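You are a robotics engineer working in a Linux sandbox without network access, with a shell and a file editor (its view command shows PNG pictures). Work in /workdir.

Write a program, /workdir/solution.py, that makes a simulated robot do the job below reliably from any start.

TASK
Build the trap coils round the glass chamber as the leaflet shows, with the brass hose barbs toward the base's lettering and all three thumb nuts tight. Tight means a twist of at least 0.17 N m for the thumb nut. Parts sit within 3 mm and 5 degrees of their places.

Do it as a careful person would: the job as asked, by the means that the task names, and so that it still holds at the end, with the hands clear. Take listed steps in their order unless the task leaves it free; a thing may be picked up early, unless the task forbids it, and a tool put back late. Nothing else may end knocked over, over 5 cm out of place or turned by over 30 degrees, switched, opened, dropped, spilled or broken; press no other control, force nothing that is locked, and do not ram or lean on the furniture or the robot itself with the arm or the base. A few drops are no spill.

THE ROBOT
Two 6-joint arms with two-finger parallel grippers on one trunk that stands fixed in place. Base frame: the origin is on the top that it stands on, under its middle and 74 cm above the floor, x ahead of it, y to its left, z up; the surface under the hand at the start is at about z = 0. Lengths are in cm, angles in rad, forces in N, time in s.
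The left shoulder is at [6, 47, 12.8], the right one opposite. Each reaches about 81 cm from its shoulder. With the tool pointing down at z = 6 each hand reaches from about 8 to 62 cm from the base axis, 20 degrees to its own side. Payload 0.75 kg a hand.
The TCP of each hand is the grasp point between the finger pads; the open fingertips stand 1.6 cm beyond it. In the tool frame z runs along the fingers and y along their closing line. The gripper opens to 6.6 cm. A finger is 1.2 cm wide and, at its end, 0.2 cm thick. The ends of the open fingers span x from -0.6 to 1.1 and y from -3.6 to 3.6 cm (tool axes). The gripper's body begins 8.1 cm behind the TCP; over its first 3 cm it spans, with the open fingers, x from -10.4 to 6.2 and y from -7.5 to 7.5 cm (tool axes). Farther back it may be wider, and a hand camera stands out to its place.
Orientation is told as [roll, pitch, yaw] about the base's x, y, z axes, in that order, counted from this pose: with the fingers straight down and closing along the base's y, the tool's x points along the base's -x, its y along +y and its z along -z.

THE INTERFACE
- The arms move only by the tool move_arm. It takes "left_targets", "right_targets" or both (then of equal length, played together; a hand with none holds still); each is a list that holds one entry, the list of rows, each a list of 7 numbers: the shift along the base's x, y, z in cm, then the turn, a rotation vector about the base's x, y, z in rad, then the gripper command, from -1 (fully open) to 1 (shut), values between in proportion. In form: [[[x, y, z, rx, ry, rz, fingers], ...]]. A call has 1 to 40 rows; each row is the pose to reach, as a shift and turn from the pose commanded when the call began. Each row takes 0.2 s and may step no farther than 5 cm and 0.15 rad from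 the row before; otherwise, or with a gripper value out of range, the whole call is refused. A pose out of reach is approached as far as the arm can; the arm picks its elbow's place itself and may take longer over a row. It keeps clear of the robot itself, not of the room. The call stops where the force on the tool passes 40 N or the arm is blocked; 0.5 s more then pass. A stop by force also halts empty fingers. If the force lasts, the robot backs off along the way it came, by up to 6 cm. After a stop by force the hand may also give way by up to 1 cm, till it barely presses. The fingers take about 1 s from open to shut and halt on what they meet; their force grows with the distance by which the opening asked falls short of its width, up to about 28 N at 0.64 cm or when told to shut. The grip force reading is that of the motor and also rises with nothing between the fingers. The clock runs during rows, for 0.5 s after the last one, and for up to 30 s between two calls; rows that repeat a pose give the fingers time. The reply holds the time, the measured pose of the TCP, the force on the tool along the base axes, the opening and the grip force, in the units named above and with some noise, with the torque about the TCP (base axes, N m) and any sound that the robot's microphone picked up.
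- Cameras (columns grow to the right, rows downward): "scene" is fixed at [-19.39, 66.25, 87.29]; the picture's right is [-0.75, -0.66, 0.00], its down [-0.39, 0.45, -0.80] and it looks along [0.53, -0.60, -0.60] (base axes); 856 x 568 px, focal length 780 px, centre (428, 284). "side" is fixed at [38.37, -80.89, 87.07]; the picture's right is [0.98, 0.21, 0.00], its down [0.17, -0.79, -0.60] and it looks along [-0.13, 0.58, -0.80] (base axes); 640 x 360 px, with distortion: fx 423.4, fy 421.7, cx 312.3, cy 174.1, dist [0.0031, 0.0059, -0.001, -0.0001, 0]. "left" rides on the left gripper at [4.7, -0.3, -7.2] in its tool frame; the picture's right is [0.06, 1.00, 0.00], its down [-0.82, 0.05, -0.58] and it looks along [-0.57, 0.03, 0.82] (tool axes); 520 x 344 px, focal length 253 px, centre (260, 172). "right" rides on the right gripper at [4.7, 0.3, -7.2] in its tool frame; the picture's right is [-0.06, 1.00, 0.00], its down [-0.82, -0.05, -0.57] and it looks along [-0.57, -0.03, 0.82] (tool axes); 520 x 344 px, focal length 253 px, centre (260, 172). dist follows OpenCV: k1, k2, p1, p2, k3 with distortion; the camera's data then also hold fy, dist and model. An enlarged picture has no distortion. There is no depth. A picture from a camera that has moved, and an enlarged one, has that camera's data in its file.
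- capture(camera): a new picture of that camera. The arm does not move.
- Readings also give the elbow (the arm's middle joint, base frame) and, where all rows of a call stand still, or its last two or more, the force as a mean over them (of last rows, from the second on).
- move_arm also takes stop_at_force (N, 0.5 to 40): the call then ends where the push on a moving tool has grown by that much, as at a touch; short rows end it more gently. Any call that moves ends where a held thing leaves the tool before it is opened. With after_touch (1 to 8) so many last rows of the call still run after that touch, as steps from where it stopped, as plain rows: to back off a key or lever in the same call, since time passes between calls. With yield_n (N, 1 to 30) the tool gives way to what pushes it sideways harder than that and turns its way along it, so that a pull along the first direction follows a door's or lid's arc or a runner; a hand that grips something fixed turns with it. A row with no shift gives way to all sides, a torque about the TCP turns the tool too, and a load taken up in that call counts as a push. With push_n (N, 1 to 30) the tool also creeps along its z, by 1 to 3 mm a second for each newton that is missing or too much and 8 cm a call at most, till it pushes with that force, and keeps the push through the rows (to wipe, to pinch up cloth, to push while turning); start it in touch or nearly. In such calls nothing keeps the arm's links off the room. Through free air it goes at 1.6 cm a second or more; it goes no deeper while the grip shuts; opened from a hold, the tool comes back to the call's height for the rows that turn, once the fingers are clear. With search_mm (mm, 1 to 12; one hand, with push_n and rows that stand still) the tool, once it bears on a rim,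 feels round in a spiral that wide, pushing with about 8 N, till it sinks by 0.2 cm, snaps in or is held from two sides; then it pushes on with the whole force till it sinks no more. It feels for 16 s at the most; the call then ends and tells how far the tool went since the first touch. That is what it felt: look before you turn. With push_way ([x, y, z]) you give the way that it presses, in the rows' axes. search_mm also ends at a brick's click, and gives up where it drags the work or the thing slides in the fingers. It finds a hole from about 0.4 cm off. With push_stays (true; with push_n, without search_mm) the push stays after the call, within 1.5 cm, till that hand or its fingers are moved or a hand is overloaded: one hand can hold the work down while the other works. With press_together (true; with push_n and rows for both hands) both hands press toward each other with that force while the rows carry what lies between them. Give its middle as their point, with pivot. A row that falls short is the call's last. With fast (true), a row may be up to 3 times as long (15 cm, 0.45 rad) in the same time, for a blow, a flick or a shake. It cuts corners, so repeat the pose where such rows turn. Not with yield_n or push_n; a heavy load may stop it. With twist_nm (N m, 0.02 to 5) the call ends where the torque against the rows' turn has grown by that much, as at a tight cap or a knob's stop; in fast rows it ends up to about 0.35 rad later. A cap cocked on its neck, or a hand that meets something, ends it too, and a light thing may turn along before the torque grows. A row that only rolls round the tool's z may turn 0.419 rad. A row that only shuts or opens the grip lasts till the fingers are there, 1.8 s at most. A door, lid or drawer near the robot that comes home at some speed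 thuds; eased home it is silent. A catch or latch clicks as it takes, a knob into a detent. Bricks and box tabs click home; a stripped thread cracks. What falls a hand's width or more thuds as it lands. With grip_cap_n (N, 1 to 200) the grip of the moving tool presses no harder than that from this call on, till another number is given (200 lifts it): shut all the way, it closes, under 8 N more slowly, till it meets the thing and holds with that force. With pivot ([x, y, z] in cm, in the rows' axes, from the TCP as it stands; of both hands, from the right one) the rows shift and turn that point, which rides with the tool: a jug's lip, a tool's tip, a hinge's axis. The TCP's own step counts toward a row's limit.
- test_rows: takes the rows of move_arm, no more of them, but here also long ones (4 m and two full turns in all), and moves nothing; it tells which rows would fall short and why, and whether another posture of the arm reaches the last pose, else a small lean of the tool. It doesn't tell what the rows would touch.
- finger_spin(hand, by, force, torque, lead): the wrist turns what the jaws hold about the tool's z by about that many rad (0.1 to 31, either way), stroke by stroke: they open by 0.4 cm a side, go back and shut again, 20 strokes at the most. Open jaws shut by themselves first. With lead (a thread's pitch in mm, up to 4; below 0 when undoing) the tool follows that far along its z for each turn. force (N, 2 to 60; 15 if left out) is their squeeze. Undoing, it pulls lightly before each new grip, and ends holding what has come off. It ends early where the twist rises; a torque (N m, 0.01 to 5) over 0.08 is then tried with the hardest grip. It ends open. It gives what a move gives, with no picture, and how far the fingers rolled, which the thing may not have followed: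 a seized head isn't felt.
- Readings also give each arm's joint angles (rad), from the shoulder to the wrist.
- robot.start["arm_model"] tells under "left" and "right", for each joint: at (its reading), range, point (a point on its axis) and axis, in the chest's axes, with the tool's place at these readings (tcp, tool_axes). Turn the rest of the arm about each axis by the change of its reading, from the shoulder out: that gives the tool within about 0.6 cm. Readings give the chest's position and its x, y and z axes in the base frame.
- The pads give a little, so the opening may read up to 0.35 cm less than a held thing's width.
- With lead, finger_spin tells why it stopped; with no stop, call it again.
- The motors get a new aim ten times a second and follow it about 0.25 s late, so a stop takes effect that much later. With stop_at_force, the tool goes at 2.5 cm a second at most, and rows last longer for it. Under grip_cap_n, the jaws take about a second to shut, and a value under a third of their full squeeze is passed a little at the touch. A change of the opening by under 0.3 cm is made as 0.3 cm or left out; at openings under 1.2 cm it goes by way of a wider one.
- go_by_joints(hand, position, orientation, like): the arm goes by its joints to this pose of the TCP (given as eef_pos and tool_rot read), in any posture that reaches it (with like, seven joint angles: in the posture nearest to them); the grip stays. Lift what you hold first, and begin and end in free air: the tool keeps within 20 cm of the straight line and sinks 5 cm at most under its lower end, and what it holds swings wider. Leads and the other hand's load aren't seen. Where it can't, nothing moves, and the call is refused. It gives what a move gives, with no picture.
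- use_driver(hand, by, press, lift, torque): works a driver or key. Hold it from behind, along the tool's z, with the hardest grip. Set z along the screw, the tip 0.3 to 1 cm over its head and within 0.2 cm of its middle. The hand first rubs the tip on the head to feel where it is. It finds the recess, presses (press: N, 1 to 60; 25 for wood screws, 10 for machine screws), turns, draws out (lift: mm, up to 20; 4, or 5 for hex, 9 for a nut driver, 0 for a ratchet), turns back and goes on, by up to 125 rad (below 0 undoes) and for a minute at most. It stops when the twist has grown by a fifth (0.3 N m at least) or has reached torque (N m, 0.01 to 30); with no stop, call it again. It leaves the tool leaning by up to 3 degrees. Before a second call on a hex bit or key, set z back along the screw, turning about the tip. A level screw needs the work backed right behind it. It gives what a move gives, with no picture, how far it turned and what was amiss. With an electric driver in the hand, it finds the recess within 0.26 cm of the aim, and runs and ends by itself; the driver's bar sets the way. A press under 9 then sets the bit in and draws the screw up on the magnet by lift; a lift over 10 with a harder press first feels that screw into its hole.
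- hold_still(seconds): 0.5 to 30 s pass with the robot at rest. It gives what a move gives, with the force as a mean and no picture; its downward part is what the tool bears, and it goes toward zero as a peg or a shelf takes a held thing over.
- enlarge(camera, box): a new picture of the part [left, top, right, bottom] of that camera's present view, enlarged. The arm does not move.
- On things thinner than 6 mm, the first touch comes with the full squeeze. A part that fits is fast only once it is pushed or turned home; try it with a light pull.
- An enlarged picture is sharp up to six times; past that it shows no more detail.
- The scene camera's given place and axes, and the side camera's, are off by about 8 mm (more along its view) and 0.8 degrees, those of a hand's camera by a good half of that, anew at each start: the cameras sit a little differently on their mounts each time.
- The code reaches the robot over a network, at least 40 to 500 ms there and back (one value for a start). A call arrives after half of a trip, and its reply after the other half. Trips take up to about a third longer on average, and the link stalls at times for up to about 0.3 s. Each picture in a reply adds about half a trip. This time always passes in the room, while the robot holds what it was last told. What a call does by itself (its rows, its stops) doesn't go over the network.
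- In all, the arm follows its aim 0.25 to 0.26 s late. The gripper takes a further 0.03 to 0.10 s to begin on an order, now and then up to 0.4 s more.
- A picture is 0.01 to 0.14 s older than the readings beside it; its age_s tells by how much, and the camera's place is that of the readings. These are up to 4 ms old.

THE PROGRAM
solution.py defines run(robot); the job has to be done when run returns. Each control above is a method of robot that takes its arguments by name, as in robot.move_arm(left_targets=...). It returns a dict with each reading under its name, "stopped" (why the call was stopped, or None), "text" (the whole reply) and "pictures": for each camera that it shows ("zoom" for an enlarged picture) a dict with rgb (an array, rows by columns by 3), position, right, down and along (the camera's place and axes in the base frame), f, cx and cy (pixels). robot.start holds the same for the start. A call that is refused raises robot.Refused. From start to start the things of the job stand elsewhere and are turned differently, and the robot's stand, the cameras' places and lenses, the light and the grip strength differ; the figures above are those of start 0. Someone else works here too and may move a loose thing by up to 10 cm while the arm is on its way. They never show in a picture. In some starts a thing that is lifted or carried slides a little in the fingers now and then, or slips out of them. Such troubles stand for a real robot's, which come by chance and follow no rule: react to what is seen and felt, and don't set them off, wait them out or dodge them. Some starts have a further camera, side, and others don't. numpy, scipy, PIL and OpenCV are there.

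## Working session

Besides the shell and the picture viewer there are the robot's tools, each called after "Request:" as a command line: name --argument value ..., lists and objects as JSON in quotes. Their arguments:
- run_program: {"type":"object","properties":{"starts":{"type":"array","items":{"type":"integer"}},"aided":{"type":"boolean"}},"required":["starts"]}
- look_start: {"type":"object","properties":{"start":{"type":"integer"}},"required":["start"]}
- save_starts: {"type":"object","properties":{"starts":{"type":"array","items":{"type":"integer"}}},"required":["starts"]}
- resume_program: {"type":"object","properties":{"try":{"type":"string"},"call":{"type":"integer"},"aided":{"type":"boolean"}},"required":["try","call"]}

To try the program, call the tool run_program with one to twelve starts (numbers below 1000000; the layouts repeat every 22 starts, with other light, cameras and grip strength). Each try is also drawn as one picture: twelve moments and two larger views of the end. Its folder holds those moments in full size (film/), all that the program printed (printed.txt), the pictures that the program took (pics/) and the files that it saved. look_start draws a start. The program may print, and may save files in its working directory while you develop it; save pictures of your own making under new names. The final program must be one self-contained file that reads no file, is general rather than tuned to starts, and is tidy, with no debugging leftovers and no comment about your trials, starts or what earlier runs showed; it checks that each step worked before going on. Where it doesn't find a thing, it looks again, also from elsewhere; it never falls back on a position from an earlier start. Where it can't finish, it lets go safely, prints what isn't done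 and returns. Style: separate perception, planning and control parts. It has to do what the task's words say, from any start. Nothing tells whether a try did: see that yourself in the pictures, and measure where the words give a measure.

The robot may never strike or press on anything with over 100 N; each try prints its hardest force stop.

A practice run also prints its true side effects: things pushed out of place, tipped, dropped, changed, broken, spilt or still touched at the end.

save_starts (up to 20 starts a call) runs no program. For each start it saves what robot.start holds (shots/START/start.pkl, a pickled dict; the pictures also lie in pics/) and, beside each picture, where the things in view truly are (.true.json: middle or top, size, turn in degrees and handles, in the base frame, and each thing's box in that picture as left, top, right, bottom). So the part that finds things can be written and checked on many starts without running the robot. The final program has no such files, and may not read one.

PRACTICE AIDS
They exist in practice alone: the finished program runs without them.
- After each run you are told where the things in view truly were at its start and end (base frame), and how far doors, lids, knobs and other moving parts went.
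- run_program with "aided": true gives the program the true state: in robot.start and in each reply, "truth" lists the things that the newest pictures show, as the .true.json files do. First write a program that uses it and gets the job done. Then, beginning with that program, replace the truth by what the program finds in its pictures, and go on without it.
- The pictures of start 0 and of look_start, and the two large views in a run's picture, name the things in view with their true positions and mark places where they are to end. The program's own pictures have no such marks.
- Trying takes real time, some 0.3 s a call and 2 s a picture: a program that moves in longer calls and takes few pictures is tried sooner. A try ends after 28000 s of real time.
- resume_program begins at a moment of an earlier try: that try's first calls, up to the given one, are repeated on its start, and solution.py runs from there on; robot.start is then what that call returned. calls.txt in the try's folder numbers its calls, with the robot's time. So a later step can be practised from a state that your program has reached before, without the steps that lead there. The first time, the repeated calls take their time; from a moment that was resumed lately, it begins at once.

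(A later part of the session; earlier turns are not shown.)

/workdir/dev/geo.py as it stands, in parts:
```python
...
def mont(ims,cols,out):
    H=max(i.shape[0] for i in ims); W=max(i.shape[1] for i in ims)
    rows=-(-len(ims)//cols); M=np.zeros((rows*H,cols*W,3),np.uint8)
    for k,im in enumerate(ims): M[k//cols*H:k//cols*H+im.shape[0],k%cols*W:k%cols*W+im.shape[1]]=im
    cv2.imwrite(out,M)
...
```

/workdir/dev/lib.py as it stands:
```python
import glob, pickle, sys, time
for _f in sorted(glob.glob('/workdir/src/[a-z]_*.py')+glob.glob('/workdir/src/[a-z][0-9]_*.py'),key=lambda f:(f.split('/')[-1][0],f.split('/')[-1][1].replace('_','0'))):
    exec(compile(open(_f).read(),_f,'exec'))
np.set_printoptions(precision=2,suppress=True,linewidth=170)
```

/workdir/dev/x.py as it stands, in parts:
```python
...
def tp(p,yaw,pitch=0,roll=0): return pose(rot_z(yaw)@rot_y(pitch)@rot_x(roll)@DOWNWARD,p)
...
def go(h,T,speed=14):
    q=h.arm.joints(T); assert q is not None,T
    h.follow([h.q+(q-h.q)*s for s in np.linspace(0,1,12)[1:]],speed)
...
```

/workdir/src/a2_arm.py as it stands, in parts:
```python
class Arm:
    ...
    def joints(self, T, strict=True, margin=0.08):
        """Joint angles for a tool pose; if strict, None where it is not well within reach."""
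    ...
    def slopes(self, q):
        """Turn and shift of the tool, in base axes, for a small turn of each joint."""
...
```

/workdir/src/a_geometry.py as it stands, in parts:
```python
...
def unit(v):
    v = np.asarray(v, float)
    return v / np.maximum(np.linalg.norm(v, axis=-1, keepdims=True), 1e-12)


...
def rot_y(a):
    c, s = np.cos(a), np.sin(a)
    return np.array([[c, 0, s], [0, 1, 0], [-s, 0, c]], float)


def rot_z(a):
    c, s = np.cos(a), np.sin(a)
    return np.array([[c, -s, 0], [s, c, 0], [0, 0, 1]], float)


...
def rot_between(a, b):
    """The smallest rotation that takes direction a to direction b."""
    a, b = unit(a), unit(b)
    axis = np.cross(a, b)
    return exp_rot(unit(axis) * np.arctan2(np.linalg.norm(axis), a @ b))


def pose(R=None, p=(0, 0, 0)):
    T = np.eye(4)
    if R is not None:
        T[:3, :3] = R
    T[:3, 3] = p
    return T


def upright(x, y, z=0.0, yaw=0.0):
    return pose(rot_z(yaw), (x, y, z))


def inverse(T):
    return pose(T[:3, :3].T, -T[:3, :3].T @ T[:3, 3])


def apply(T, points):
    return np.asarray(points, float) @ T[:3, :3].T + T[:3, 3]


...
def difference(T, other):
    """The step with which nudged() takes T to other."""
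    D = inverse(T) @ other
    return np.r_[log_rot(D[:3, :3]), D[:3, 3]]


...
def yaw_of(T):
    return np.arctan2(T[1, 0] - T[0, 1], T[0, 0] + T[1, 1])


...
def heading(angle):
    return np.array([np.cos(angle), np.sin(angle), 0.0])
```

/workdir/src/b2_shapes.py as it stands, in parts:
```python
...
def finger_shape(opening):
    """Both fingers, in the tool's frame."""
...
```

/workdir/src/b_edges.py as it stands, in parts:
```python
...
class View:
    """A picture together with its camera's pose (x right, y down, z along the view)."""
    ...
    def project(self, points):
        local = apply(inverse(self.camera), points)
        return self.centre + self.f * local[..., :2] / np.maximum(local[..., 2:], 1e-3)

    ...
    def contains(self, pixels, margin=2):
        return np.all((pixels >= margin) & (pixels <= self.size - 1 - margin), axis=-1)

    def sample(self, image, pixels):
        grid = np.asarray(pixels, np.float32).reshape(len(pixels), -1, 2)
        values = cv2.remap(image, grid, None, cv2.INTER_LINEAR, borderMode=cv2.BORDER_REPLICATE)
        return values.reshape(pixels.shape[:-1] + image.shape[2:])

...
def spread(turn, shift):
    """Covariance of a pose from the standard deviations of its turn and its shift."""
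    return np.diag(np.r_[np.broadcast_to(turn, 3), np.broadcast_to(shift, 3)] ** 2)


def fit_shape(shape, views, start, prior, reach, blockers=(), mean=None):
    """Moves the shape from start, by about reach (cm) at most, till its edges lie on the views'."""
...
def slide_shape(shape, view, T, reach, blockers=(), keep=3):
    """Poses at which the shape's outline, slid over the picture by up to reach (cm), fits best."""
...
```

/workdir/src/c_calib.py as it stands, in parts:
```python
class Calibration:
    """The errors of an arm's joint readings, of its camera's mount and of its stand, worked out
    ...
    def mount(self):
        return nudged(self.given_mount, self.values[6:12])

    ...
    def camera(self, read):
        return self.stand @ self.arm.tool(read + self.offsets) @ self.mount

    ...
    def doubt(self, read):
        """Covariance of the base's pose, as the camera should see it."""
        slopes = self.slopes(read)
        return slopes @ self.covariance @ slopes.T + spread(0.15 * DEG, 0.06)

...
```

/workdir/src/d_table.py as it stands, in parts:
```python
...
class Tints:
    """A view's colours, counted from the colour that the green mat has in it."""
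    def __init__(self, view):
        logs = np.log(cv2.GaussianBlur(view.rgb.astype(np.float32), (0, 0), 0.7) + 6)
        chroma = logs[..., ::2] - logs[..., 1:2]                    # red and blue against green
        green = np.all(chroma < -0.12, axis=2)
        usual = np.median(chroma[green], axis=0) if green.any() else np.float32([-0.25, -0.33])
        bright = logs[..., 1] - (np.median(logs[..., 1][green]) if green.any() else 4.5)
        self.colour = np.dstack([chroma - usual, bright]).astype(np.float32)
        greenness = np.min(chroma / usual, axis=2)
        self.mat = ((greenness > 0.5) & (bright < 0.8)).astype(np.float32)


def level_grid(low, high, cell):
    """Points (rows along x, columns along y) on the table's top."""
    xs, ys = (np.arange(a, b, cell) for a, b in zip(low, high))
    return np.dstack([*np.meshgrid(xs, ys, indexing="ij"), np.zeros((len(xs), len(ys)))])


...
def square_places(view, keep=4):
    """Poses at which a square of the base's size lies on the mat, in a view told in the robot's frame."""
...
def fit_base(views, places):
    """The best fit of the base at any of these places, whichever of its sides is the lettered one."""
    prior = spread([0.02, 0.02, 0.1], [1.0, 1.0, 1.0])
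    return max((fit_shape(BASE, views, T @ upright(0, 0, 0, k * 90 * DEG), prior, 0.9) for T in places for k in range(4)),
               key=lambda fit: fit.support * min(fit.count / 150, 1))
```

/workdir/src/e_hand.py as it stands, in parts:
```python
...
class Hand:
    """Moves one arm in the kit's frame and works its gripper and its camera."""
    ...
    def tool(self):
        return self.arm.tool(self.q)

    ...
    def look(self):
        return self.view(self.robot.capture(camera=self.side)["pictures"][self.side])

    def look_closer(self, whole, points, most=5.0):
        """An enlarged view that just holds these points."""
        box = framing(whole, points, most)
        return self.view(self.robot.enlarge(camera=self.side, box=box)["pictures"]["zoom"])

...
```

```bash
cd /workdir; cat > solution.py <<'E'
exec(open('/workdir/dev/x.py').read())
SWEEP=[(30,5,0,0),(18,0,.1,0),(18,65,.1,0),(30,80,0,0),(30,45,0,0),(38,45,0,90),(44,72,-.15,0),(44,55,-.25,0),(38,62,0,-90),(44,30,-.15,0),(44,0,-.15,0),(38,-12,0,90),(36,15,0,-90)]
LOOK=unit([-.36,0,.93])
def viewpoints(h):
    out=[]
    for zen,az,dist,spin in itertools.product((8,22,38),range(0,360,45),(25,33,44),range(0,360,45)):
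        back=rot_z(az*DEG)@rot_y(zen*DEG)@UP; R=rot_z(spin*DEG)@DOWNWARD; R=rot_between(R@LOOK,-back)@R
        T=pose(R,3*UP+dist*back-R@h.calibration.mount[:3,3]); q=h.arm.joints(T)
        if q is not None and R[2,2]<-.72: out.append((q,dist,h.calibration.slopes(q),T))
    return out
def sight_base(h,w,z=None):
    cal=h.calibration; D=cal.doubt(w.read); reach=min(5,3*np.sqrt(np.diag(D))[3:].max()+.2); I=np.eye(4); vs=[w]+([z] if z else [])
    c=slide_shape(BASE,w,I,reach,w.blockers)
    if not c: return None
    f=max([fit_shape(BASE,vs,T,D*4,min(1,reach),w.blockers,mean=I) for _,T in c],key=lambda f:f.support); d=difference(I,f.T)
    ok=f.support>.55 and f.count>150
    if ok: cal.add(w.read,inverse(w.camera)@f.T,f.covariance*4)
    P('sight',ok,round(f.support,2),int(f.count),d[:3]/DEG,d[3:],'sd',f.spread[:3]/DEG,f.spread[3:]); return ok
def calib(h,n,low,keep):
    vp=[v for v in viewpoints(h) if v[3][2,3]>low and (v[3][2,3]>31 or v[3][0,3]<9)]; P(len(vp),'viewpoints')
    for i in range(n):
        def gain(v):
            q,d,J,_=v; N=spread(.1*DEG*d/25,.035*d/25)
            return np.linalg.slogdet(np.eye(6)+np.linalg.inv(N)@J@h.calibration.covariance@J.T)[1]-.25*np.abs(q-h.q).max()
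        v=max(vp,key=gain); vp=[u for u in vp if u is not v]
        if low<30 and v[3][2,3]<31 and h.tool[2,3]>31 : pass
        go(h,v[3]); w=h.look(); z=h.look_closer(w,apply(pose(np.eye(3)*1.15),BASE.points)); P(v[1],v[3][:3,3],h.q/DEG,end=' ') if 0 else P(v[1],v[3][:3,3],h.q/DEG); sight_base(h,w,z); keep.append(w)
def run(robot):
    sv=View(robot.start['pictures']['scene']); f=fit_base([sv],square_places(sv)); eye=sv.camera[:3,3]; p=f.T[:3,3]; p=eye+(p-eye)*eye[2]/(eye[2]-p[2])
    stand=inverse(upright(p[0],p[1],0,yaw_of(f.T))); h=Hand(robot,'right',stand); views=[]
    for r,a,pitch,roll in SWEEP:
        T=tp(h.nominal.shoulder*[1,1,0]+r*heading(a*DEG)+33*UP,a*DEG,pitch)@upright(0,0,0,-roll*DEG)
        if h.nominal.joints(T) is None: P('skip',r,a); continue
        go(h,stand@T,20); views.append(h.look())
    calib(h,2,31,views); calib(h,7,17,views)
    cal=h.calibration; P('values',cal.offsets/DEG,cal.values[6:9]/DEG,cal.values[9:12],cal.values[12:15]/DEG,cal.values[15:],'sd',np.sqrt(np.diag(cal.covariance))[9:12],robot.hold_still(seconds=.5)['clock'])
    pickle.dump(dict(views=[(dict(rgb=v.rgb,f=v.f,cx=v.centre[0]+.5,cy=v.centre[1]+.5),cal.camera(v.read),v.read) for v in views],values=cal.values,stand=stand,scene=f.T,start=robot.start),open('survey.pkl','wb'))
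E
echo ok
```

```text
ok
```

Request:
run_program --starts '[3,16]'

```text
start 3: the program ran to its end; ended at 104 s after 54 calls; force stops 0; side effects: none; picture: runs/017_start3/film.png
truly, at the start (base frame, cm): cooling plate middle [12.9, -13.3, 0.5], turned -53.0 degrees; magnet coil middle [42.3, -4.6, 0.9], turned -104.0 degrees; cooling plate middle [24.6, -37.3, 0.5], turned -80.0 degrees; magnet coil middle [45.0, -35.1, 0.9], turned -94.0 degrees; glass trap chamber middle [49.0, -51.0, 3.5], turned 60.0 degrees; spacer middle [29.2, 3.4, 1.8], turned 13.0 degrees; spacer middle [52.2, 6.1, 1.8], turned -154.0 degrees; spacer middle [37.2, 16.8, 1.8], turned -121.0 degrees; thumb nut middle [45.1, -26.3, 0.7], turned -87.0 degrees; thumb nut middle [34.8, -48.3, 0.7], turned 163.0 degrees; thumb nut middle [22.6, -48.5, 0.7], turned -170.0 degrees; narrow shield tube middle [45.8, 50.3, 4.5], turned -90.0 degrees; heater sleeve middle [35.8, 47.8, 2.9], turned -90.0 degrees; wide shield lid middle [28.8, 57.3, 0.8], turned -90.0 degrees; leaflet middle [62.2, 35.3, 13.3], turned -90.0 degrees; swab tube middle [31.3, -66.0, 4.9], turned -90.0 degrees
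truly, at the end (base frame, cm): cooling plate middle [12.9, -13.3, 0.5], turned -53.0 degrees; magnet coil middle [42.3, -4.6, 0.9], turned -104.0 degrees; cooling plate middle [24.6, -37.3, 0.5], turned -80.0 degrees; magnet coil middle [45.0, -35.1, 0.9], turned -94.0 degrees; glass trap chamber middle [49.0, -51.0, 3.5], turned 60.0 degrees; spacer middle [29.2, 3.4, 1.8], turned 13.0 degrees; spacer middle [52.2, 6.1, 1.8], turned -154.0 degrees; spacer middle [37.2, 16.8, 1.8], turned -121.0 degrees; thumb nut middle [45.1, -26.3, 0.7], turned -87.0 degrees; thumb nut middle [34.8, -48.3, 0.7], turned 163.0 degrees; thumb nut middle [22.6, -48.5, 0.7], turned -170.0 degrees; narrow shield tube middle [45.8, 50.3, 4.5], turned -90.0 degrees; heater sleeve middle [35.8, 47.8, 2.9], turned -90.0 degrees; leaflet middle [62.2, -18.7, 13.3], turned -90.0 degrees; wide shield lid middle [28.8, 57.3, 0.8], turned -90.0 degrees; leaflet middle [62.2, 35.3, 13.3], turned -90.0 degrees

start 16: the program ran to its end; ended at 104 s after 54 calls; force stops 0; side effects: none; picture: runs/017_start16/film.png
truly, at the start (base frame, cm): cooling plate middle [18.8, -4.7, 0.5], turned -12.0 degrees; magnet coil middle [40.9, -4.4, 0.9], turned 11.0 degrees; cooling plate middle [31.6, -46.4, 0.5], turned -124.0 degrees; magnet coil middle [18.2, -22.6, 0.9], turned 85.0 degrees; glass trap chamber middle [39.2, -31.7, 3.5], turned 31.0 degrees; spacer middle [58.6, 10.1, 1.8], turned 50.0 degrees; spacer middle [30.4, 10.9, 1.8], turned 149.0 degrees; spacer middle [28.2, 4.9, 1.8], turned -141.0 degrees; thumb nut middle [44.3, -31.0, 0.7], turned 169.0 degrees; thumb nut middle [31.3, -31.4, 0.7], turned 101.0 degrees; thumb nut middle [10.3, -31.8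, 0.7], turned 45.0 degrees; heater sleeve middle [35.8, 47.8, 2.9], turned -90.0 degrees; narrow shield tube middle [45.8, 50.3, 4.5], turned -90.0 degrees; wide shield lid middle [28.8, 57.3, 0.8], turned -90.0 degrees; vapour cell middle [27.3, 22.8, 2.5], turned -90.0 degrees; copper solenoid middle [36.8, 21.8, 3.8], turned -90.0 degrees
truly, at the end (base frame, cm): cooling plate middle [18.8, -4.7, 0.5], turned -12.0 degrees; magnet coil middle [40.9, -4.4, 0.9], turned 11.0 degrees; cooling plate middle [31.6, -46.4, 0.5], turned -124.0 degrees; magnet coil middle [18.2, -22.6, 0.9], turned 85.0 degrees; glass trap chamber middle [39.2, -31.7, 3.5], turned 31.0 degrees; spacer middle [58.6, 10.1, 1.8], turned 50.0 degrees; spacer middle [30.4, 10.9, 1.8], turned 149.0 degrees; spacer middle [28.2, 4.9, 1.8], turned -141.0 degrees; thumb nut middle [44.3, -31.0, 0.7], turned 169.0 degrees; thumb nut middle [31.3, -31.4, 0.7], turned 101.0 degrees; thumb nut middle [10.3, -31.8, 0.7], turned 45.0 degrees; heater sleeve middle [35.8, 47.8, 2.9], turned -90.0 degrees; narrow shield tube middle [45.8, 50.3, 4.5], turned -90.0 degrees; wide shield lid middle [28.8, 57.3, 0.8], turned -90.0 degrees; leaflet middle [61.2, -19.5, 13.3], turned -89.0 degrees; vapour cell middle [27.3, 22.8, 2.5], turned -90.0 degrees
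```

```bash
cd /workdir; cat runs/017_start3/out.txt runs/017_start16/out.txt; cat > /tmp/t.py <<'E'
exec(open('/workdir/dev/geo.py').read())
D=pickle.load(open('/workdir/runs/017_start16/survey.pkl','rb'))
ims=[]
for p,c,r in D['views'][:16]:
    v=View(p,c); m=Tints(v).mat; im=v.rgb.copy(); im[m>0]=im[m>0]*.6+np.array([0,100,100]); ims.append(cv2.resize(im[...,::-1],None,fx=.8,fy=.8,interpolation=cv2.INTER_AREA))
mont(ims,4,'/tmp/m.png')
E
python3 /tmp/t.py
```

```text
56 viewpoints
44 [-14.25 -16.88  31.09] [  1.57 -33.19 107.63  38.63  93.19  38.91]
sight True 0.87 588 [-1.24 -0.15 -3.71] [ 0.48 -3.27 -0.6 ] sd [0.08 0.08 0.06] [0.02 0.02 0.03]
44 [-11.23   9.57  35.55] [  82.18   31.48   34.73  -43.44  116.46 -121.67]
sight True 0.86 606 [ 1.7  -1.17  1.57] [-0.04  1.44 -0.13] sd [0.07 0.07 0.05] [0.01 0.01 0.03]
280 viewpoints
25 [ 5.64 -7.1  17.04] [  20.71   16.12   87.61   25.51   73.87 -156.92]
sight True 0.88 592 [-0.32  0.28  0.02] [ 0.04 -0.12 -0.16] sd [0.07 0.07 0.06] [0.01 0.01 0.02]
25 [-5.64  7.1  17.04] [ 65.54  37.19  56.88 -15.3  105.98  72.85]
sight True 0.89 565 [ 0.01 -0.09 -0.05] [ 0.06  0.08 -0.01] sd [0.08 0.07 0.06] [0.01 0.01 0.02]
25 [-7.93  0.2  17.71] [ 78.16   2.77 109.33 -46.93  65.63 -82.69]
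sight True 0.93 566 [-0.01 -0.01  0.02] [-0.02  0.02  0.02] sd [0.05 0.05 0.05] [0.01 0.01 0.01]
25 [ 5.76 -3.13 18.38] [ 31.59  41.67  47.81  14.25 115.62 -19.1 ]
sight True 0.96 564 [-0.02 -0.03 -0.01] [-0.01  0.01 -0.02] sd [0.05 0.05 0.06] [0.01 0.01 0.02]
25 [-9.01  1.03 17.04] [ 71.41  13.66  91.09 -24.42  82.66  40.3 ]
sight True 0.9 561 [ 0.02  0.03 -0.02] [0.   0.   0.01] sd [0.05 0.07 0.07] [0.01 0.01 0.01]
25 [ 7.23 -1.51 18.  ] [ 25.52  44.47  47.87  31.12 111.88  81.69]
sight True 0.92 567 [ 0.07 -0.04 -0.06] [0.02 0.04 0.02] sd [0.05 0.07 0.05] [0.01 0.01 0.02]
25 [-0.2  -7.93 17.71] [ 14.6    1.64 110.5   46.8   64.68  84.27]
sight True 0.94 581 [ 0.05 -0.07 -0.03] [ 0.07 -0.04  0.02] sd [0.05 0.04 0.05] [0.01 0.01 0.01]
values [-0.04  0.02  0.04  2.04  2.52 -3.06] [ 0.01  0.05 -0.07] [-0.15  0.06  0.04] [ 0.12  0.08 -0.66] [1.66 1.16 0.2 ] sd [0.04 0.02 0.03] 104.0
57 viewpoints
44 [ -0.32 -15.1   35.42] [ -1.37  -1.06  78.06  43.57 100.6   97.54]
sight True 0.89 604 [ 0.23  3.1  -0.38] [-1.69  0.38 -0.07] sd [0.07 0.06 0.06] [0.01 0.01 0.03]
44 [-14.31   1.59  35.74] [ 83.99  12.01  61.44 -40.87 114.5  -59.96]
sight True 0.92 607 [-1.51 -0.39 -0.79] [ 0.65 -1.34  0.09] sd [0.06 0.07 0.06] [0.01 0.01 0.03]
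265 viewpoints
25 [ 6.5  -6.12 17.23] [  23.91   27.52   69.07   15.26   89.03 -111.69]
sight True 0.91 584 [0.16 0.62 0.06] [-0.07  0.19  0.3 ] sd [0.07 0.06 0.06] [0.01 0.01 0.01]
25 [-5.8   7.08 17.08] [ 62.9   38.64  53.78 -16.4  107.02  70.61]
sight True 0.91 556 [-0.08 -0.29  0.02] [ 0.05 -0.01  0.01] sd [0.07 0.07 0.05] [0.01 0.01 0.02]
25 [-4.53 -6.09 17.98] [ 26.14  -9.83 117.85  36.7   47.03  90.18]
sight True 0.94 587 [ 0.05 -0.02 -0.01] [-0.05 -0.04 -0.01] sd [0.05 0.05 0.04] [0.01 0.01 0.01]
25 [ 6.09 -4.53 17.98] [ 22.02  44.74  46.21  27.61 116.53  22.27]
sight True 0.93 608 [ 0.05  0.05 -0.  ] [0.   0.05 0.01] sd [0.05 0.04 0.05] [0.01 0.01 0.01]
25 [-9.11  0.91 17.08] [ 68.04  14.07  89.98 -25.24  81.79  37.7 ]
sight True 0.92 559 [-0.02 -0.06 -0.01] [-0.    0.02 -0.01] sd [0.05 0.06 0.06] [0.01 0.01 0.01]
25 [-0.27  8.93 17.23] [ 55.51  46.78  37.53 -10.29 108.81 143.61]
sight True 0.88 602 [-0.03 -0.07  0.03] [-0.   -0.02 -0.  ] sd [0.07 0.05 0.05] [0.01 0.01 0.01]
25 [-6.5   6.12 17.23] [ 63.47  26.21  71.37 -16.42  87.92 109.91]
sight True 0.91 583 [-0.05 -0.02 -0.04] [-0.01 -0.04 -0.02] sd [0.06 0.06 0.05] [0.01 0.01 0.02]
values [ 0.05 -0.2  -0.8  -0.31 -2.23 -1.87] [-0.08 -0.09 -0.14] [0.02 0.06 0.12] [-0.1   0.68  0.38] [-1.48 -0.27 -0.26] sd [0.04 0.02 0.02] 104.3
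```

View /tmp/m.png

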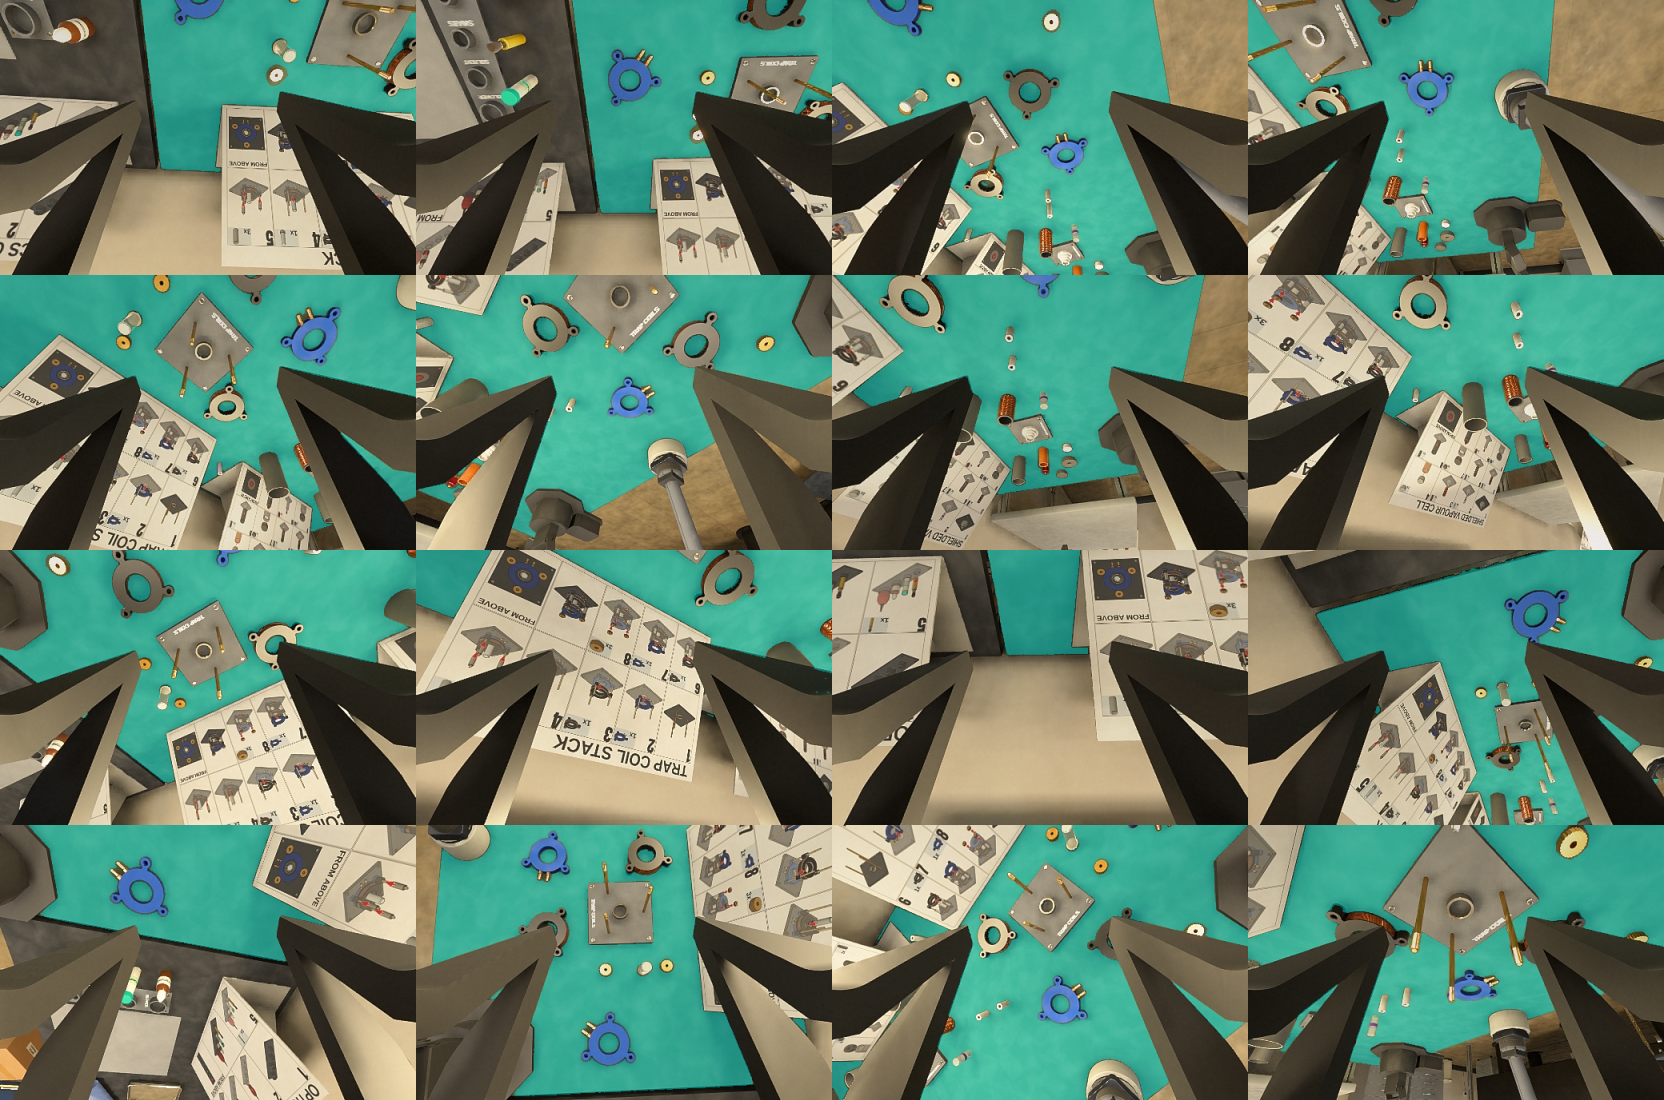

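Request:
run_program --starts '[0,1,2,10,13,14,15,19]'

```text
start 0: the program ran to its end; ended at 106 s after 54 calls; force stops 0; side effects: none; picture: runs/018_start0/film.png
truly, at the start (base frame, cm): cooling plate middle [16.7, -11.2, 0.5], turned 150.0 degrees; magnet coil middle [38.4, -2.9, 0.9], turned 172.0 degrees; cooling plate middle [16.4, -30.9, 0.5], turned -80.0 degrees; magnet coil middle [45.2, -34.7, 0.9], turned -90.0 degrees; glass trap chamber middle [30.7, -27.0, 3.5], turned -97.0 degrees; spacer middle [41.4, 5.7, 1.8], turned 166.0 degrees; spacer middle [49.5, 6.9, 1.8], turned -164.0 degrees; spacer middle [49.6, -16.7, 1.8], turned 144.0 degrees; thumb nut middle [49.7, -48.7, 0.7], turned 9.0 degrees; thumb nut middle [36.6, -38.2, 0.7], turned 102.0 degrees; thumb nut middle [55.6, -47.1, 0.7], turned 87.0 degrees; heater sleeve middle [35.8, 47.8, 2.9], turned -90.0 degrees; narrow shield tube middle [45.8, 50.3, 4.5], turned -90.0 degrees; wide shield lid middle [28.8, 57.3, 0.8], turned -90.0 degrees; vapour cell middle [27.3, 22.8, 2.5], turned -90.0 degrees; copper solenoid middle [36.8, 21.8, 3.8], turned -90.0 degrees
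truly, at the end (base frame, cm): cooling plate middle [16.7, -11.2, 0.5], turned 150.0 degrees; magnet coil middle [38.4, -2.9, 0.9], turned 172.0 degrees; cooling plate middle [16.4, -30.9, 0.5], turned -80.0 degrees; magnet coil middle [45.2, -34.7, 0.9], turned -90.0 degrees; glass trap chamber middle [30.7, -27.0, 3.5], turned -97.0 degrees; spacer middle [41.4, 5.7, 1.8], turned 166.0 degrees; spacer middle [49.5, 6.9, 1.8], turned -164.0 degrees; spacer middle [49.6, -16.7, 1.8], turned 144.0 degrees; thumb nut middle [49.7, -48.7, 0.7], turned 9.0 degrees; thumb nut middle [36.6, -38.2, 0.7], turned 102.0 degrees; thumb nut middle [55.6, -47.1, 0.7], turned 87.0 degrees; heater sleeve middle [35.8, 47.8, 2.9], turned -90.0 degrees; leaflet middle [62.5, -18.0, 13.3], turned -90.0 degrees; narrow shield tube middle [45.8, 50.3, 4.5], turned -90.0 degrees; wide shield lid middle [28.8, 57.3, 0.8], turned -90.0 degrees; vapour cell middle [27.3, 22.8, 2.5], turned -90.0 degrees

start 1: the program ran to its end; ended at 103 s after 54 calls; force stops 0; side effects: none; picture: runs/018_start1/film.png
truly, at the start (base frame, cm): cooling plate middle [16.6, 1.2, 0.5], turned 29.0 degrees; magnet coil middle [33.4, 0.2, 0.9], turned 177.0 degrees; cooling plate middle [35.4, -44.2, 0.5], turned 1.0 degrees; magnet coil middle [43.4, -29.6, 0.9], turned 65.0 degrees; glass trap chamber middle [19.2, -46.4, 3.5], turned 54.0 degrees; spacer middle [30.0, -29.1, 1.8], turned 125.0 degrees; spacer middle [49.8, -14.6, 1.8], turned 139.0 degrees; spacer middle [42.0, -4.4, 1.8], turned -35.0 degrees; thumb nut middle [7.9, -25.6, 0.7], turned 117.0 degrees; thumb nut middle [50.8, -46.9, 0.7], turned -110.0 degrees; thumb nut middle [22.7, -24.8, 0.7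], turned 133.0 degrees; heater sleeve middle [35.8, 47.8, 2.9], turned -90.0 degrees; narrow shield tube middle [45.8, 50.3, 4.5], turned -90.0 degrees; wide shield lid middle [28.8, 57.3, 0.8], turned -90.0 degrees; swab tube middle [31.3, -66.0, 4.9], turned -90.0 degrees; dropper bottle middle [38.3, -66.0, 4.5], turned -90.0 degrees
truly, at the end (base frame, cm): cooling plate middle [16.6, 1.2, 0.5], turned 29.0 degrees; magnet coil middle [33.4, 0.2, 0.9], turned 177.0 degrees; cooling plate middle [35.4, -44.2, 0.5], turned 1.0 degrees; magnet coil middle [43.4, -29.6, 0.9], turned 65.0 degrees; glass trap chamber middle [19.2, -46.4, 3.5], turned 54.0 degrees; spacer middle [30.0, -29.1, 1.8], turned 125.0 degrees; spacer middle [49.8, -14.6, 1.8], turned 139.0 degrees; spacer middle [42.0, -4.4, 1.8], turned -35.0 degrees; thumb nut middle [7.9, -25.6, 0.7], turned 117.0 degrees; thumb nut middle [50.8, -46.9, 0.7], turned -110.0 degrees; thumb nut middle [22.7, -24.8, 0.7], turned 133.0 degrees; leaflet middle [62.2, -18.7, 13.3], turned -90.0 degrees; heater sleeve middle [35.8, 47.8, 2.9], turned -90.0 degrees; narrow shield tube middle [45.8, 50.3, 4.5], turned -90.0 degrees; wide shield lid middle [28.8, 57.3, 0.8], turned -90.0 degrees; vapour cell middle [27.3, 22.8, 2.5], turned -90.0 degrees

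start 2: the program ran to its end; ended at 121 s after 54 calls; force stops 0; side effects: none; picture: runs/018_start2/film.png
truly, at the start (base frame, cm): cooling plate middle [25.0, -1.8, 0.5], turned -81.0 degrees; magnet coil middle [43.2, -0.8, 0.9], turned 84.0 degrees; cooling plate middle [13.4, -27.2, 0.5], turned 83.0 degrees; magnet coil middle [43.4, -44.5, 0.9], turned 130.0 degrees; glass trap chamber middle [31.3, -41.3, 3.5], turned -11.0 degrees; spacer middle [40.3, 8.3, 1.8], turned 62.0 degrees; spacer middle [50.0, -13.0, 1.8], turned 148.0 degrees; spacer middle [49.3, 10.6, 1.8], turned 107.0 degrees; thumb nut middle [33.9, -30.0, 0.7], turned 124.0 degrees; thumb nut middle [47.3, -24.7, 0.7], turned 133.0 degrees; thumb nut middle [24.5, -44.0, 0.7], turned -158.0 degrees; heater sleeve middle [35.8, 47.8, 2.9], turned -90.0 degrees; narrow shield tube middle [45.8, 50.3, 4.5], turned -90.0 degrees; wide shield lid middle [28.8, 57.3, 0.8], turned -90.0 degrees; vapour cell middle [27.3, 22.8, 2.5], turned -90.0 degrees; copper solenoid middle [36.8, 21.8, 3.8], turned -90.0 degrees
truly, at the end (base frame, cm): cooling plate middle [25.0, -1.8, 0.5], turned -81.0 degrees; magnet coil middle [43.2, -0.8, 0.9], turned 84.0 degrees; cooling plate middle [13.4, -27.2, 0.5], turned 83.0 degrees; magnet coil middle [43.4, -44.5, 0.9], turned 130.0 degrees; glass trap chamber middle [31.3, -41.3, 3.5], turned -11.0 degrees; spacer middle [40.3, 8.3, 1.8], turned 62.0 degrees; spacer middle [50.0, -13.0, 1.8], turned 148.0 degrees; spacer middle [49.3, 10.6, 1.8], turned 107.0 degrees; thumb nut middle [33.9, -30.0, 0.7], turned 124.0 degrees; thumb nut middle [47.3, -24.7, 0.7], turned 133.0 degrees; thumb nut middle [24.5, -44.0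, 0.7], turned -158.0 degrees; heater sleeve middle [35.8, 47.8, 2.9], turned -90.0 degrees; narrow shield tube middle [45.8, 50.3, 4.5], turned -90.0 degrees; wide shield lid middle [28.8, 57.3, 0.8], turned -90.0 degrees; leaflet middle [62.2, -18.7, 13.3], turned -90.0 degrees; vapour cell middle [27.3, 22.8, 2.5], turned -90.0 degrees

start 10: the program ran to its end; ended at 122 s after 54 calls; force stops 0; side effects: none; picture: runs/018_start10/film.png
truly, at the start (base frame, cm): cooling plate middle [22.9, 2.0, 0.5], turned -104.0 degrees; magnet coil middle [40.0, -4.3, 0.9], turned 79.0 degrees; cooling plate middle [17.5, -23.1, 0.5], turned -107.0 degrees; magnet coil middle [40.3, -31.0, 0.9], turned 9.0 degrees; glass trap chamber middle [46.5, -20.3, 3.5], turned -100.0 degrees; spacer middle [57.6, 7.4, 1.8], turned -53.0 degrees; spacer middle [44.1, 9.2, 1.8], turned -106.0 degrees; spacer middle [35.6, 6.3, 1.8], turned 106.0 degrees; thumb nut middle [40.8, -48.6, 0.7], turned -107.0 degrees; thumb nut middle [35.5, -45.1, 0.7], turned 23.0 degrees; thumb nut middle [47.2, -41.9, 0.7], turned -129.0 degrees; narrow shield tube middle [45.8, 50.3, 4.5], turned -90.0 degrees; heater sleeve middle [35.8, 47.8, 2.9], turned -90.0 degrees; swab tube middle [31.3, -66.0, 4.9], turned -90.0 degrees; wide shield lid middle [28.8, 57.3, 0.8], turned -90.0 degrees; leaflet middle [62.2, 35.3, 13.3], turned -90.0 degrees
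truly, at the end (base frame, cm): cooling plate middle [22.9, 2.0, 0.5], turned -104.0 degrees; magnet coil middle [40.0, -4.3, 0.9], turned 79.0 degrees; cooling plate middle [17.5, -23.1, 0.5], turned -107.0 degrees; magnet coil middle [40.3, -31.0, 0.9], turned 9.0 degrees; glass trap chamber middle [46.5, -20.3, 3.5], turned -100.0 degrees; spacer middle [57.6, 7.4, 1.8], turned -53.0 degrees; spacer middle [44.1, 9.2, 1.8], turned -106.0 degrees; spacer middle [35.6, 6.3, 1.8], turned 106.0 degrees; thumb nut middle [40.8, -48.6, 0.7], turned -107.0 degrees; thumb nut middle [35.5, -45.1, 0.7], turned 23.0 degrees; thumb nut middle [47.2, -41.9, 0.7], turned -129.0 degrees; leaflet middle [62.2, -18.7, 13.3], turned -90.0 degrees; narrow shield tube middle [45.8, 50.3, 4.5], turned -90.0 degrees; heater sleeve middle [35.8, 47.8, 2.9], turned -90.0 degrees; wide shield lid middle [28.8, 57.3, 0.8], turned -90.0 degrees; leaflet middle [62.2, 35.3, 13.3], turned -90.0 degrees

start 13: the program ran to its end; ended at 102 s after 54 calls; force stops 0; side effects: none; picture: runs/018_start13/film.png
truly, at the start (base frame, cm): cooling plate middle [24.4, -5.6, 0.5], turned -128.0 degrees; magnet coil middle [44.0, 6.4, 0.9], turned -93.0 degrees; cooling plate middle [22.2, -53.5, 0.5], turned 104.0 degrees; magnet coil middle [43.6, -35.7, 0.9], turned -81.0 degrees; glass trap chamber middle [33.4, -29.8, 3.5], turned -121.0 degrees; spacer middle [35.4, 3.7, 1.8], turned -89.0 degrees; spacer middle [14.9, 6.1, 1.8], turned 81.0 degrees; spacer middle [18.3, -18.9, 1.8], turned 168.0 degrees; thumb nut middle [33.9, -35.5, 0.7], turned 152.0 degrees; thumb nut middle [22.6, -43.7, 0.7], turned -13.0 degrees; thumb nut middle [23.9, -31.9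, 0.7], turned 155.0 degrees; heater sleeve middle [35.8, 47.8, 2.9], turned -90.0 degrees; narrow shield tube middle [45.8, 50.3, 4.5], turned -90.0 degrees; wide shield lid middle [28.8, 57.2, 0.8], turned -90.0 degrees; vapour cell middle [27.3, 22.8, 2.5], turned -90.0 degrees; copper solenoid middle [36.8, 21.8, 3.8], turned -90.0 degrees
truly, at the end (base frame, cm): cooling plate middle [24.4, -5.6, 0.5], turned -128.0 degrees; magnet coil middle [44.0, 6.4, 0.9], turned -93.0 degrees; cooling plate middle [22.2, -53.5, 0.5], turned 104.0 degrees; magnet coil middle [43.6, -35.7, 0.9], turned -81.0 degrees; glass trap chamber middle [33.4, -29.8, 3.5], turned -121.0 degrees; spacer middle [35.4, 3.7, 1.8], turned -89.0 degrees; spacer middle [14.9, 6.1, 1.8], turned 81.0 degrees; spacer middle [18.3, -18.9, 1.8], turned 168.0 degrees; thumb nut middle [33.9, -35.5, 0.7], turned 152.0 degrees; thumb nut middle [22.6, -43.7, 0.7], turned -13.0 degrees; thumb nut middle [23.9, -31.9, 0.7], turned 155.0 degrees; leaflet middle [61.5, -20.0, 13.3], turned -88.0 degrees; heater sleeve middle [35.8, 47.8, 2.9], turned -90.0 degrees; narrow shield tube middle [45.8, 50.3, 4.5], turned -90.0 degrees; wide shield lid middle [28.8, 57.2, 0.8], turned -90.0 degrees; vapour cell middle [27.3, 22.8, 2.5], turned -90.0 degrees

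start 14: the program ran to its end; ended at 118 s after 54 calls; force stops 0; side effects: none; picture: runs/018_start14/film.png
truly, at the start (base frame, cm): cooling plate middle [19.9, -2.1, 0.5], turned 15.0 degrees; magnet coil middle [42.2, -1.6, 0.9], turned 93.0 degrees; cooling plate middle [20.7, -29.6, 0.5], turned -131.0 degrees; magnet coil middle [43.6, -47.2, 0.9], turned -149.0 degrees; glass trap chamber middle [54.4, -46.7, 3.5], turned 46.0 degrees; spacer middle [18.9, -13.8, 1.8], turned -58.0 degrees; spacer middle [34.1, 8.6, 1.8], turned -124.0 degrees; spacer middle [26.9, 13.6, 1.8], turned 93.0 degrees; thumb nut middle [39.0, -35.5, 0.7], turned -148.0 degrees; thumb nut middle [22.9, -49.8, 0.7], turned 123.0 degrees; thumb nut middle [19.8, -44.7, 0.7], turned -76.0 degrees; narrow shield tube middle [45.8, 50.3, 4.5], turned -90.0 degrees; heater sleeve middle [35.8, 47.8, 2.9], turned -90.0 degrees; swab tube middle [31.3, -66.0, 4.9], turned -90.0 degrees; wide shield lid middle [28.8, 57.2, 0.8], turned -90.0 degrees; dropper bottle middle [38.3, -66.0, 4.5], turned -90.0 degrees
truly, at the end (base frame, cm): cooling plate middle [19.9, -2.1, 0.5], turned 15.0 degrees; magnet coil middle [42.2, -1.6, 0.9], turned 93.0 degrees; cooling plate middle [20.7, -29.6, 0.5], turned -131.0 degrees; magnet coil middle [43.6, -47.2, 0.9], turned -149.0 degrees; glass trap chamber middle [54.4, -46.7, 3.5], turned 46.0 degrees; spacer middle [18.9, -13.8, 1.8], turned -58.0 degrees; spacer middle [34.1, 8.6, 1.8], turned -124.0 degrees; spacer middle [26.9, 13.6, 1.8], turned 93.0 degrees; thumb nut middle [39.0, -35.5, 0.7], turned -148.0 degrees; thumb nut middle [22.9, -49.8, 0.7], turned 123.0 degrees; thumb nut middle [19.8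, -44.7, 0.7], turned -76.0 degrees; narrow shield tube middle [45.8, 50.3, 4.5], turned -90.0 degrees; heater sleeve middle [35.8, 47.8, 2.9], turned -90.0 degrees; leaflet middle [60.4, -14.8, 13.3], turned -90.0 degrees; wide shield lid middle [28.8, 57.2, 0.8], turned -90.0 degrees; leaflet middle [62.2, 35.3, 13.3], turned -90.0 degrees

start 15: the program ran to its end; ended at 107 s after 54 calls; force stops 0; side effects: none; picture: runs/018_start15/film.png
truly, at the start (base frame, cm): cooling plate middle [17.0, -4.5, 0.5], turned -58.0 degrees; magnet coil middle [36.5, 2.9, 0.9], turned -107.0 degrees; cooling plate middle [9.4, -22.8, 0.5], turned -32.0 degrees; magnet coil middle [37.2, -38.7, 0.9], turned 169.0 degrees; glass trap chamber middle [45.4, -27.7, 3.5], turned 1.0 degrees; spacer middle [41.6, -11.0, 1.8], turned -1.0 degrees; spacer middle [19.4, 11.3, 1.8], turned -142.0 degrees; spacer middle [53.3, 1.3, 1.8], turned -144.0 degrees; thumb nut middle [50.2, -52.1, 0.7], turned -76.0 degrees; thumb nut middle [26.4, -42.1, 0.7], turned 55.0 degrees; thumb nut middle [35.2, -48.0, 0.7], turned 27.0 degrees; narrow shield tube middle [45.8, 50.3, 4.5], turned -90.0 degrees; heater sleeve middle [35.8, 47.8, 2.9], turned -90.0 degrees; swab tube middle [31.3, -66.0, 4.9], turned -90.0 degrees; wide shield lid middle [28.8, 57.3, 0.8], turned -90.0 degrees; leaflet middle [62.2, 35.3, 13.3], turned -90.0 degrees
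truly, at the end (base frame, cm): cooling plate middle [17.0, -4.5, 0.5], turned -58.0 degrees; magnet coil middle [36.5, 2.9, 0.9], turned -107.0 degrees; cooling plate middle [9.4, -22.8, 0.5], turned -32.0 degrees; magnet coil middle [37.2, -38.7, 0.9], turned 169.0 degrees; glass trap chamber middle [45.4, -27.7, 3.5], turned 1.0 degrees; spacer middle [41.6, -11.0, 1.8], turned -1.0 degrees; spacer middle [19.4, 11.3, 1.8], turned -142.0 degrees; spacer middle [53.3, 1.3, 1.8], turned -144.0 degrees; thumb nut middle [50.2, -52.1, 0.7], turned -76.0 degrees; thumb nut middle [26.4, -42.1, 0.7], turned 55.0 degrees; thumb nut middle [35.2, -48.0, 0.7], turned 27.0 degrees; narrow shield tube middle [45.8, 50.3, 4.5], turned -90.0 degrees; heater sleeve middle [35.8, 47.8, 2.9], turned -90.0 degrees; leaflet middle [60.5, -26.0, 13.3], turned -93.0 degrees; wide shield lid middle [28.8, 57.3, 0.8], turned -90.0 degrees; leaflet middle [62.2, 35.3, 13.3], turned -90.0 degrees

start 19: the program ran to its end; ended at 103 s after 54 calls; force stops 0; side effects: none; picture: runs/018_start19/film.png
truly, at the start (base frame, cm): cooling plate middle [30.1, -0.1, 0.5], turned -91.0 degrees; magnet coil middle [45.7, -3.2, 0.9], turned -88.0 degrees; cooling plate middle [11.8, -20.5, 0.5], turned -56.0 degrees; magnet coil middle [61.1, -51.1, 0.9], turned -128.0 degrees; glass trap chamber middle [21.9, -52.5, 3.5], turned 65.0 degrees; spacer middle [32.4, -10.8, 1.8], turned -66.0 degrees; spacer middle [31.1, 13.9, 1.8], turned 136.0 degrees; spacer middle [11.5, 0.2, 1.8], turned 52.0 degrees; thumb nut middle [38.1, -33.2, 0.7], turned 178.0 degrees; thumb nut middle [31.5, -41.2, 0.7], turned -174.0 degrees; thumb nut middle [46.1, -43.2,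 0.7], turned 105.0 degrees; narrow shield tube middle [45.8, 50.3, 4.5], turned -90.0 degrees; heater sleeve middle [35.8, 47.8, 2.9], turned -90.0 degrees; wide shield lid middle [28.8, 57.2, 0.8], turned -90.0 degrees; leaflet middle [62.2, 35.3, 13.3], turned -90.0 degrees; copper solenoid middle [36.8, 21.8, 3.8], turned -90.0 degrees
truly, at the end (base frame, cm): cooling plate middle [30.1, -0.1, 0.5], turned -91.0 degrees; magnet coil middle [45.7, -3.2, 0.9], turned -88.0 degrees; cooling plate middle [11.8, -20.5, 0.5], turned -56.0 degrees; magnet coil middle [61.1, -51.1, 0.9], turned -128.0 degrees; glass trap chamber middle [21.9, -52.5, 3.5], turned 65.0 degrees; spacer middle [32.4, -10.8, 1.8], turned -66.0 degrees; spacer middle [31.1, 13.9, 1.8], turned 136.0 degrees; spacer middle [11.5, 0.2, 1.8], turned 52.0 degrees; thumb nut middle [38.1, -33.2, 0.7], turned 178.0 degrees; thumb nut middle [31.5, -41.2, 0.7], turned -174.0 degrees; thumb nut middle [46.1, -43.2, 0.7], turned 105.0 degrees; narrow shield tube middle [45.8, 50.3, 4.5], turned -90.0 degrees; heater sleeve middle [35.8, 47.8, 2.9], turned -90.0 degrees; leaflet middle [62.2, -18.7, 13.3], turned -90.0 degrees; wide shield lid middle [28.8, 57.2, 0.8], turned -90.0 degrees; leaflet middle [62.2, 35.3, 13.3], turned -90.0 degrees
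```

```bash
cd /workdir; grep -h "sight False" runs/018*/out.txt; grep -h values runs/018*/out.txt | cut -c1-150; python3 - <<'E'
s=open('/workdir/src/d_table.py').read()
s=s.replace("self.mat = ((greenness > 0.5) & (bright < 0.8)).astype(np.float32)","""self.mat = ((greenness > 0.5) & (greenness < 1.7) & (bright < 0.8)).astype(np.float32)
        self.inland = cv2.distanceTransform(self.mat.astype(np.uint8), cv2.DIST_L2, 3)""")
open('/workdir/src/d_table.py','w').write(s)
E
cat > dev/sv.py <<'E'
exec(open('/workdir/dev/geo.py').read())
import json
NAMES={'cooling plate':'plate','magnet coil':'coil','glass trap chamber':'glass','spacer':'spacer','thumb nut':'nut'}
SV={int(f.split('start')[1].split('/')[0]):f for f in sorted(glob.glob('/workdir/runs/*/survey.pkl'))}
def load(s):
    D=pickle.load(open(SV[s],'rb')); cal=Calibration(Arm(D['start'],'right'),D['start'],D['stand']); cal.values=D['values']; vs=[]
    for p,c,r in D['views']:
        v=View(p,c); v.read=r; v.blockers=[(finger_shape(6.6),c@inverse(cal.mount),.1)]; vs.append(v)
    th={}
    for f in glob.glob(f'/workdir/shots/{s}/pics/*.true.json'):
        for t in json.load(open(f))['things']:
            if t['name'] in NAMES: th[tuple(t['centre'])]=t
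    tr=[]
    for c,t in th.items():
        k=NAMES[t['name']]; yaw=(t['yaw']+90)*DEG; p=np.array([c[0],c[1],0])-heading(yaw)*{'coil':.975,'plate':.05}.get(k,0)
        T=cal.stand@upright(p[0],p[1],0,yaw); tr.append((k,upright(*T[:2,3],0,yaw_of(T))))
    return D,cal,vs,tr
E
cat > /tmp/t.py <<'E'
exec(open('/workdir/dev/sv.py').read())
ims=[]
for s in (15,19,16):
    D,cal,vs,tr=load(s); t=time.time(); ts=[Tints(v) for v in vs]
    g=level_grid((-35,-45),(35,45),.2); o=[]
    for z in(.5,2.8):
        free=np.zeros(g.shape[:2])
        for v,tn in zip(vs,ts):
            px=v.project(g+z*UP); free+=v.sample(tn.mat,px)*v.contains(px)
        o.append(np.clip(free/3,0,1))
    im=(np.dstack([o[0],o[0],o[1]])*255).astype(np.uint8); ims.append(cv2.resize(im,None,fx=1.7,fy=1.7)); print(time.time()-t,inverse(cal.stand)[:3,3])
mont(ims,2,'/tmp/m.png')
E
python3 /tmp/t.py
```

```text
values [ 0.14 -0.41 -0.39  1.98 -1.95 -1.25] [-0.33  0.4   0.19] [ 0.43 -0.49 -0.22] [ 0.25  0.62 -1.12] [-2.51  3.34 -0.08] sd [0.05 0.02 0.02] 105.7
values [-0.14 -0.17 -0.16  1.04 -1.7  -4.08] [-0.01  0.36  0.11] [-0.2   0.45 -0.64] [ 0.02  0.32 -0.79] [-0.82 -4.02  0.04] sd [0.04 0.02 0.03] 102.9
values [ 0.09 -0.09 -0.04 -3.55  0.33 -1.36] [0.53 0.27 0.08] [ 0.58 -0.53  0.82] [-0.27  0.09  0.7 ] [-1.36  0.61 -0.04] sd [0.04 0.02 0.02] 121.7
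values [ 0.1   0.01 -0.35 -1.99  1.66  3.52] [-0.42 -0.17  0.03] [-0.11  0.39 -0.25] [-0.2   0.2   0.84] [-0.15  1.95 -0.12] sd [0.04 0.02 0.03] 102.3
values [ 0.06 -0.08 -0.15 -5.62 -1.4  -2.09] [0.   0.26 0.11] [-0.1   0.4   0.81] [-0.48  0.15  1.35] [-1.43 -1.12 -0.15] sd [0.04 0.02 0.02] 118.1
values [ 0.09 -0.33  0.09 -0.86  1.36 -2.24] [-0.01  0.05 -0.05] [-0.05  0.11 -0.24] [-0.05  0.38 -0.95] [-2.42  1.84 -0.02] sd [0.04 0.02 0.02] 107.2
values [-0.12  0.37  0.36  2.3  -0.22 -0.43] [-0.19  0.11  0.01] [ 0.49 -0.02 -0.02] [ 0.01 -0.55 -1.04] [ 1.3 -1.2  0.5] sd [0.04 0.02 0.02] 103.0
values [-0.06 -0.02 -0.8   1.78  1.08 -1.69] [ 0.07  0.07 -0.04] [ 0.2   0.21 -0.07] [ 0.06  0.57 -0.44] [ 0.39 -0.99 -0.18] sd [0.04 0.02 0.03] 120.4
1.1975443363189697 [ 34.46 -18.85   0.04]
1.0783734321594238 [ 34.33 -18.24  -0.49]
1.052485704421997 [ 36.22 -18.68   0.28]
```

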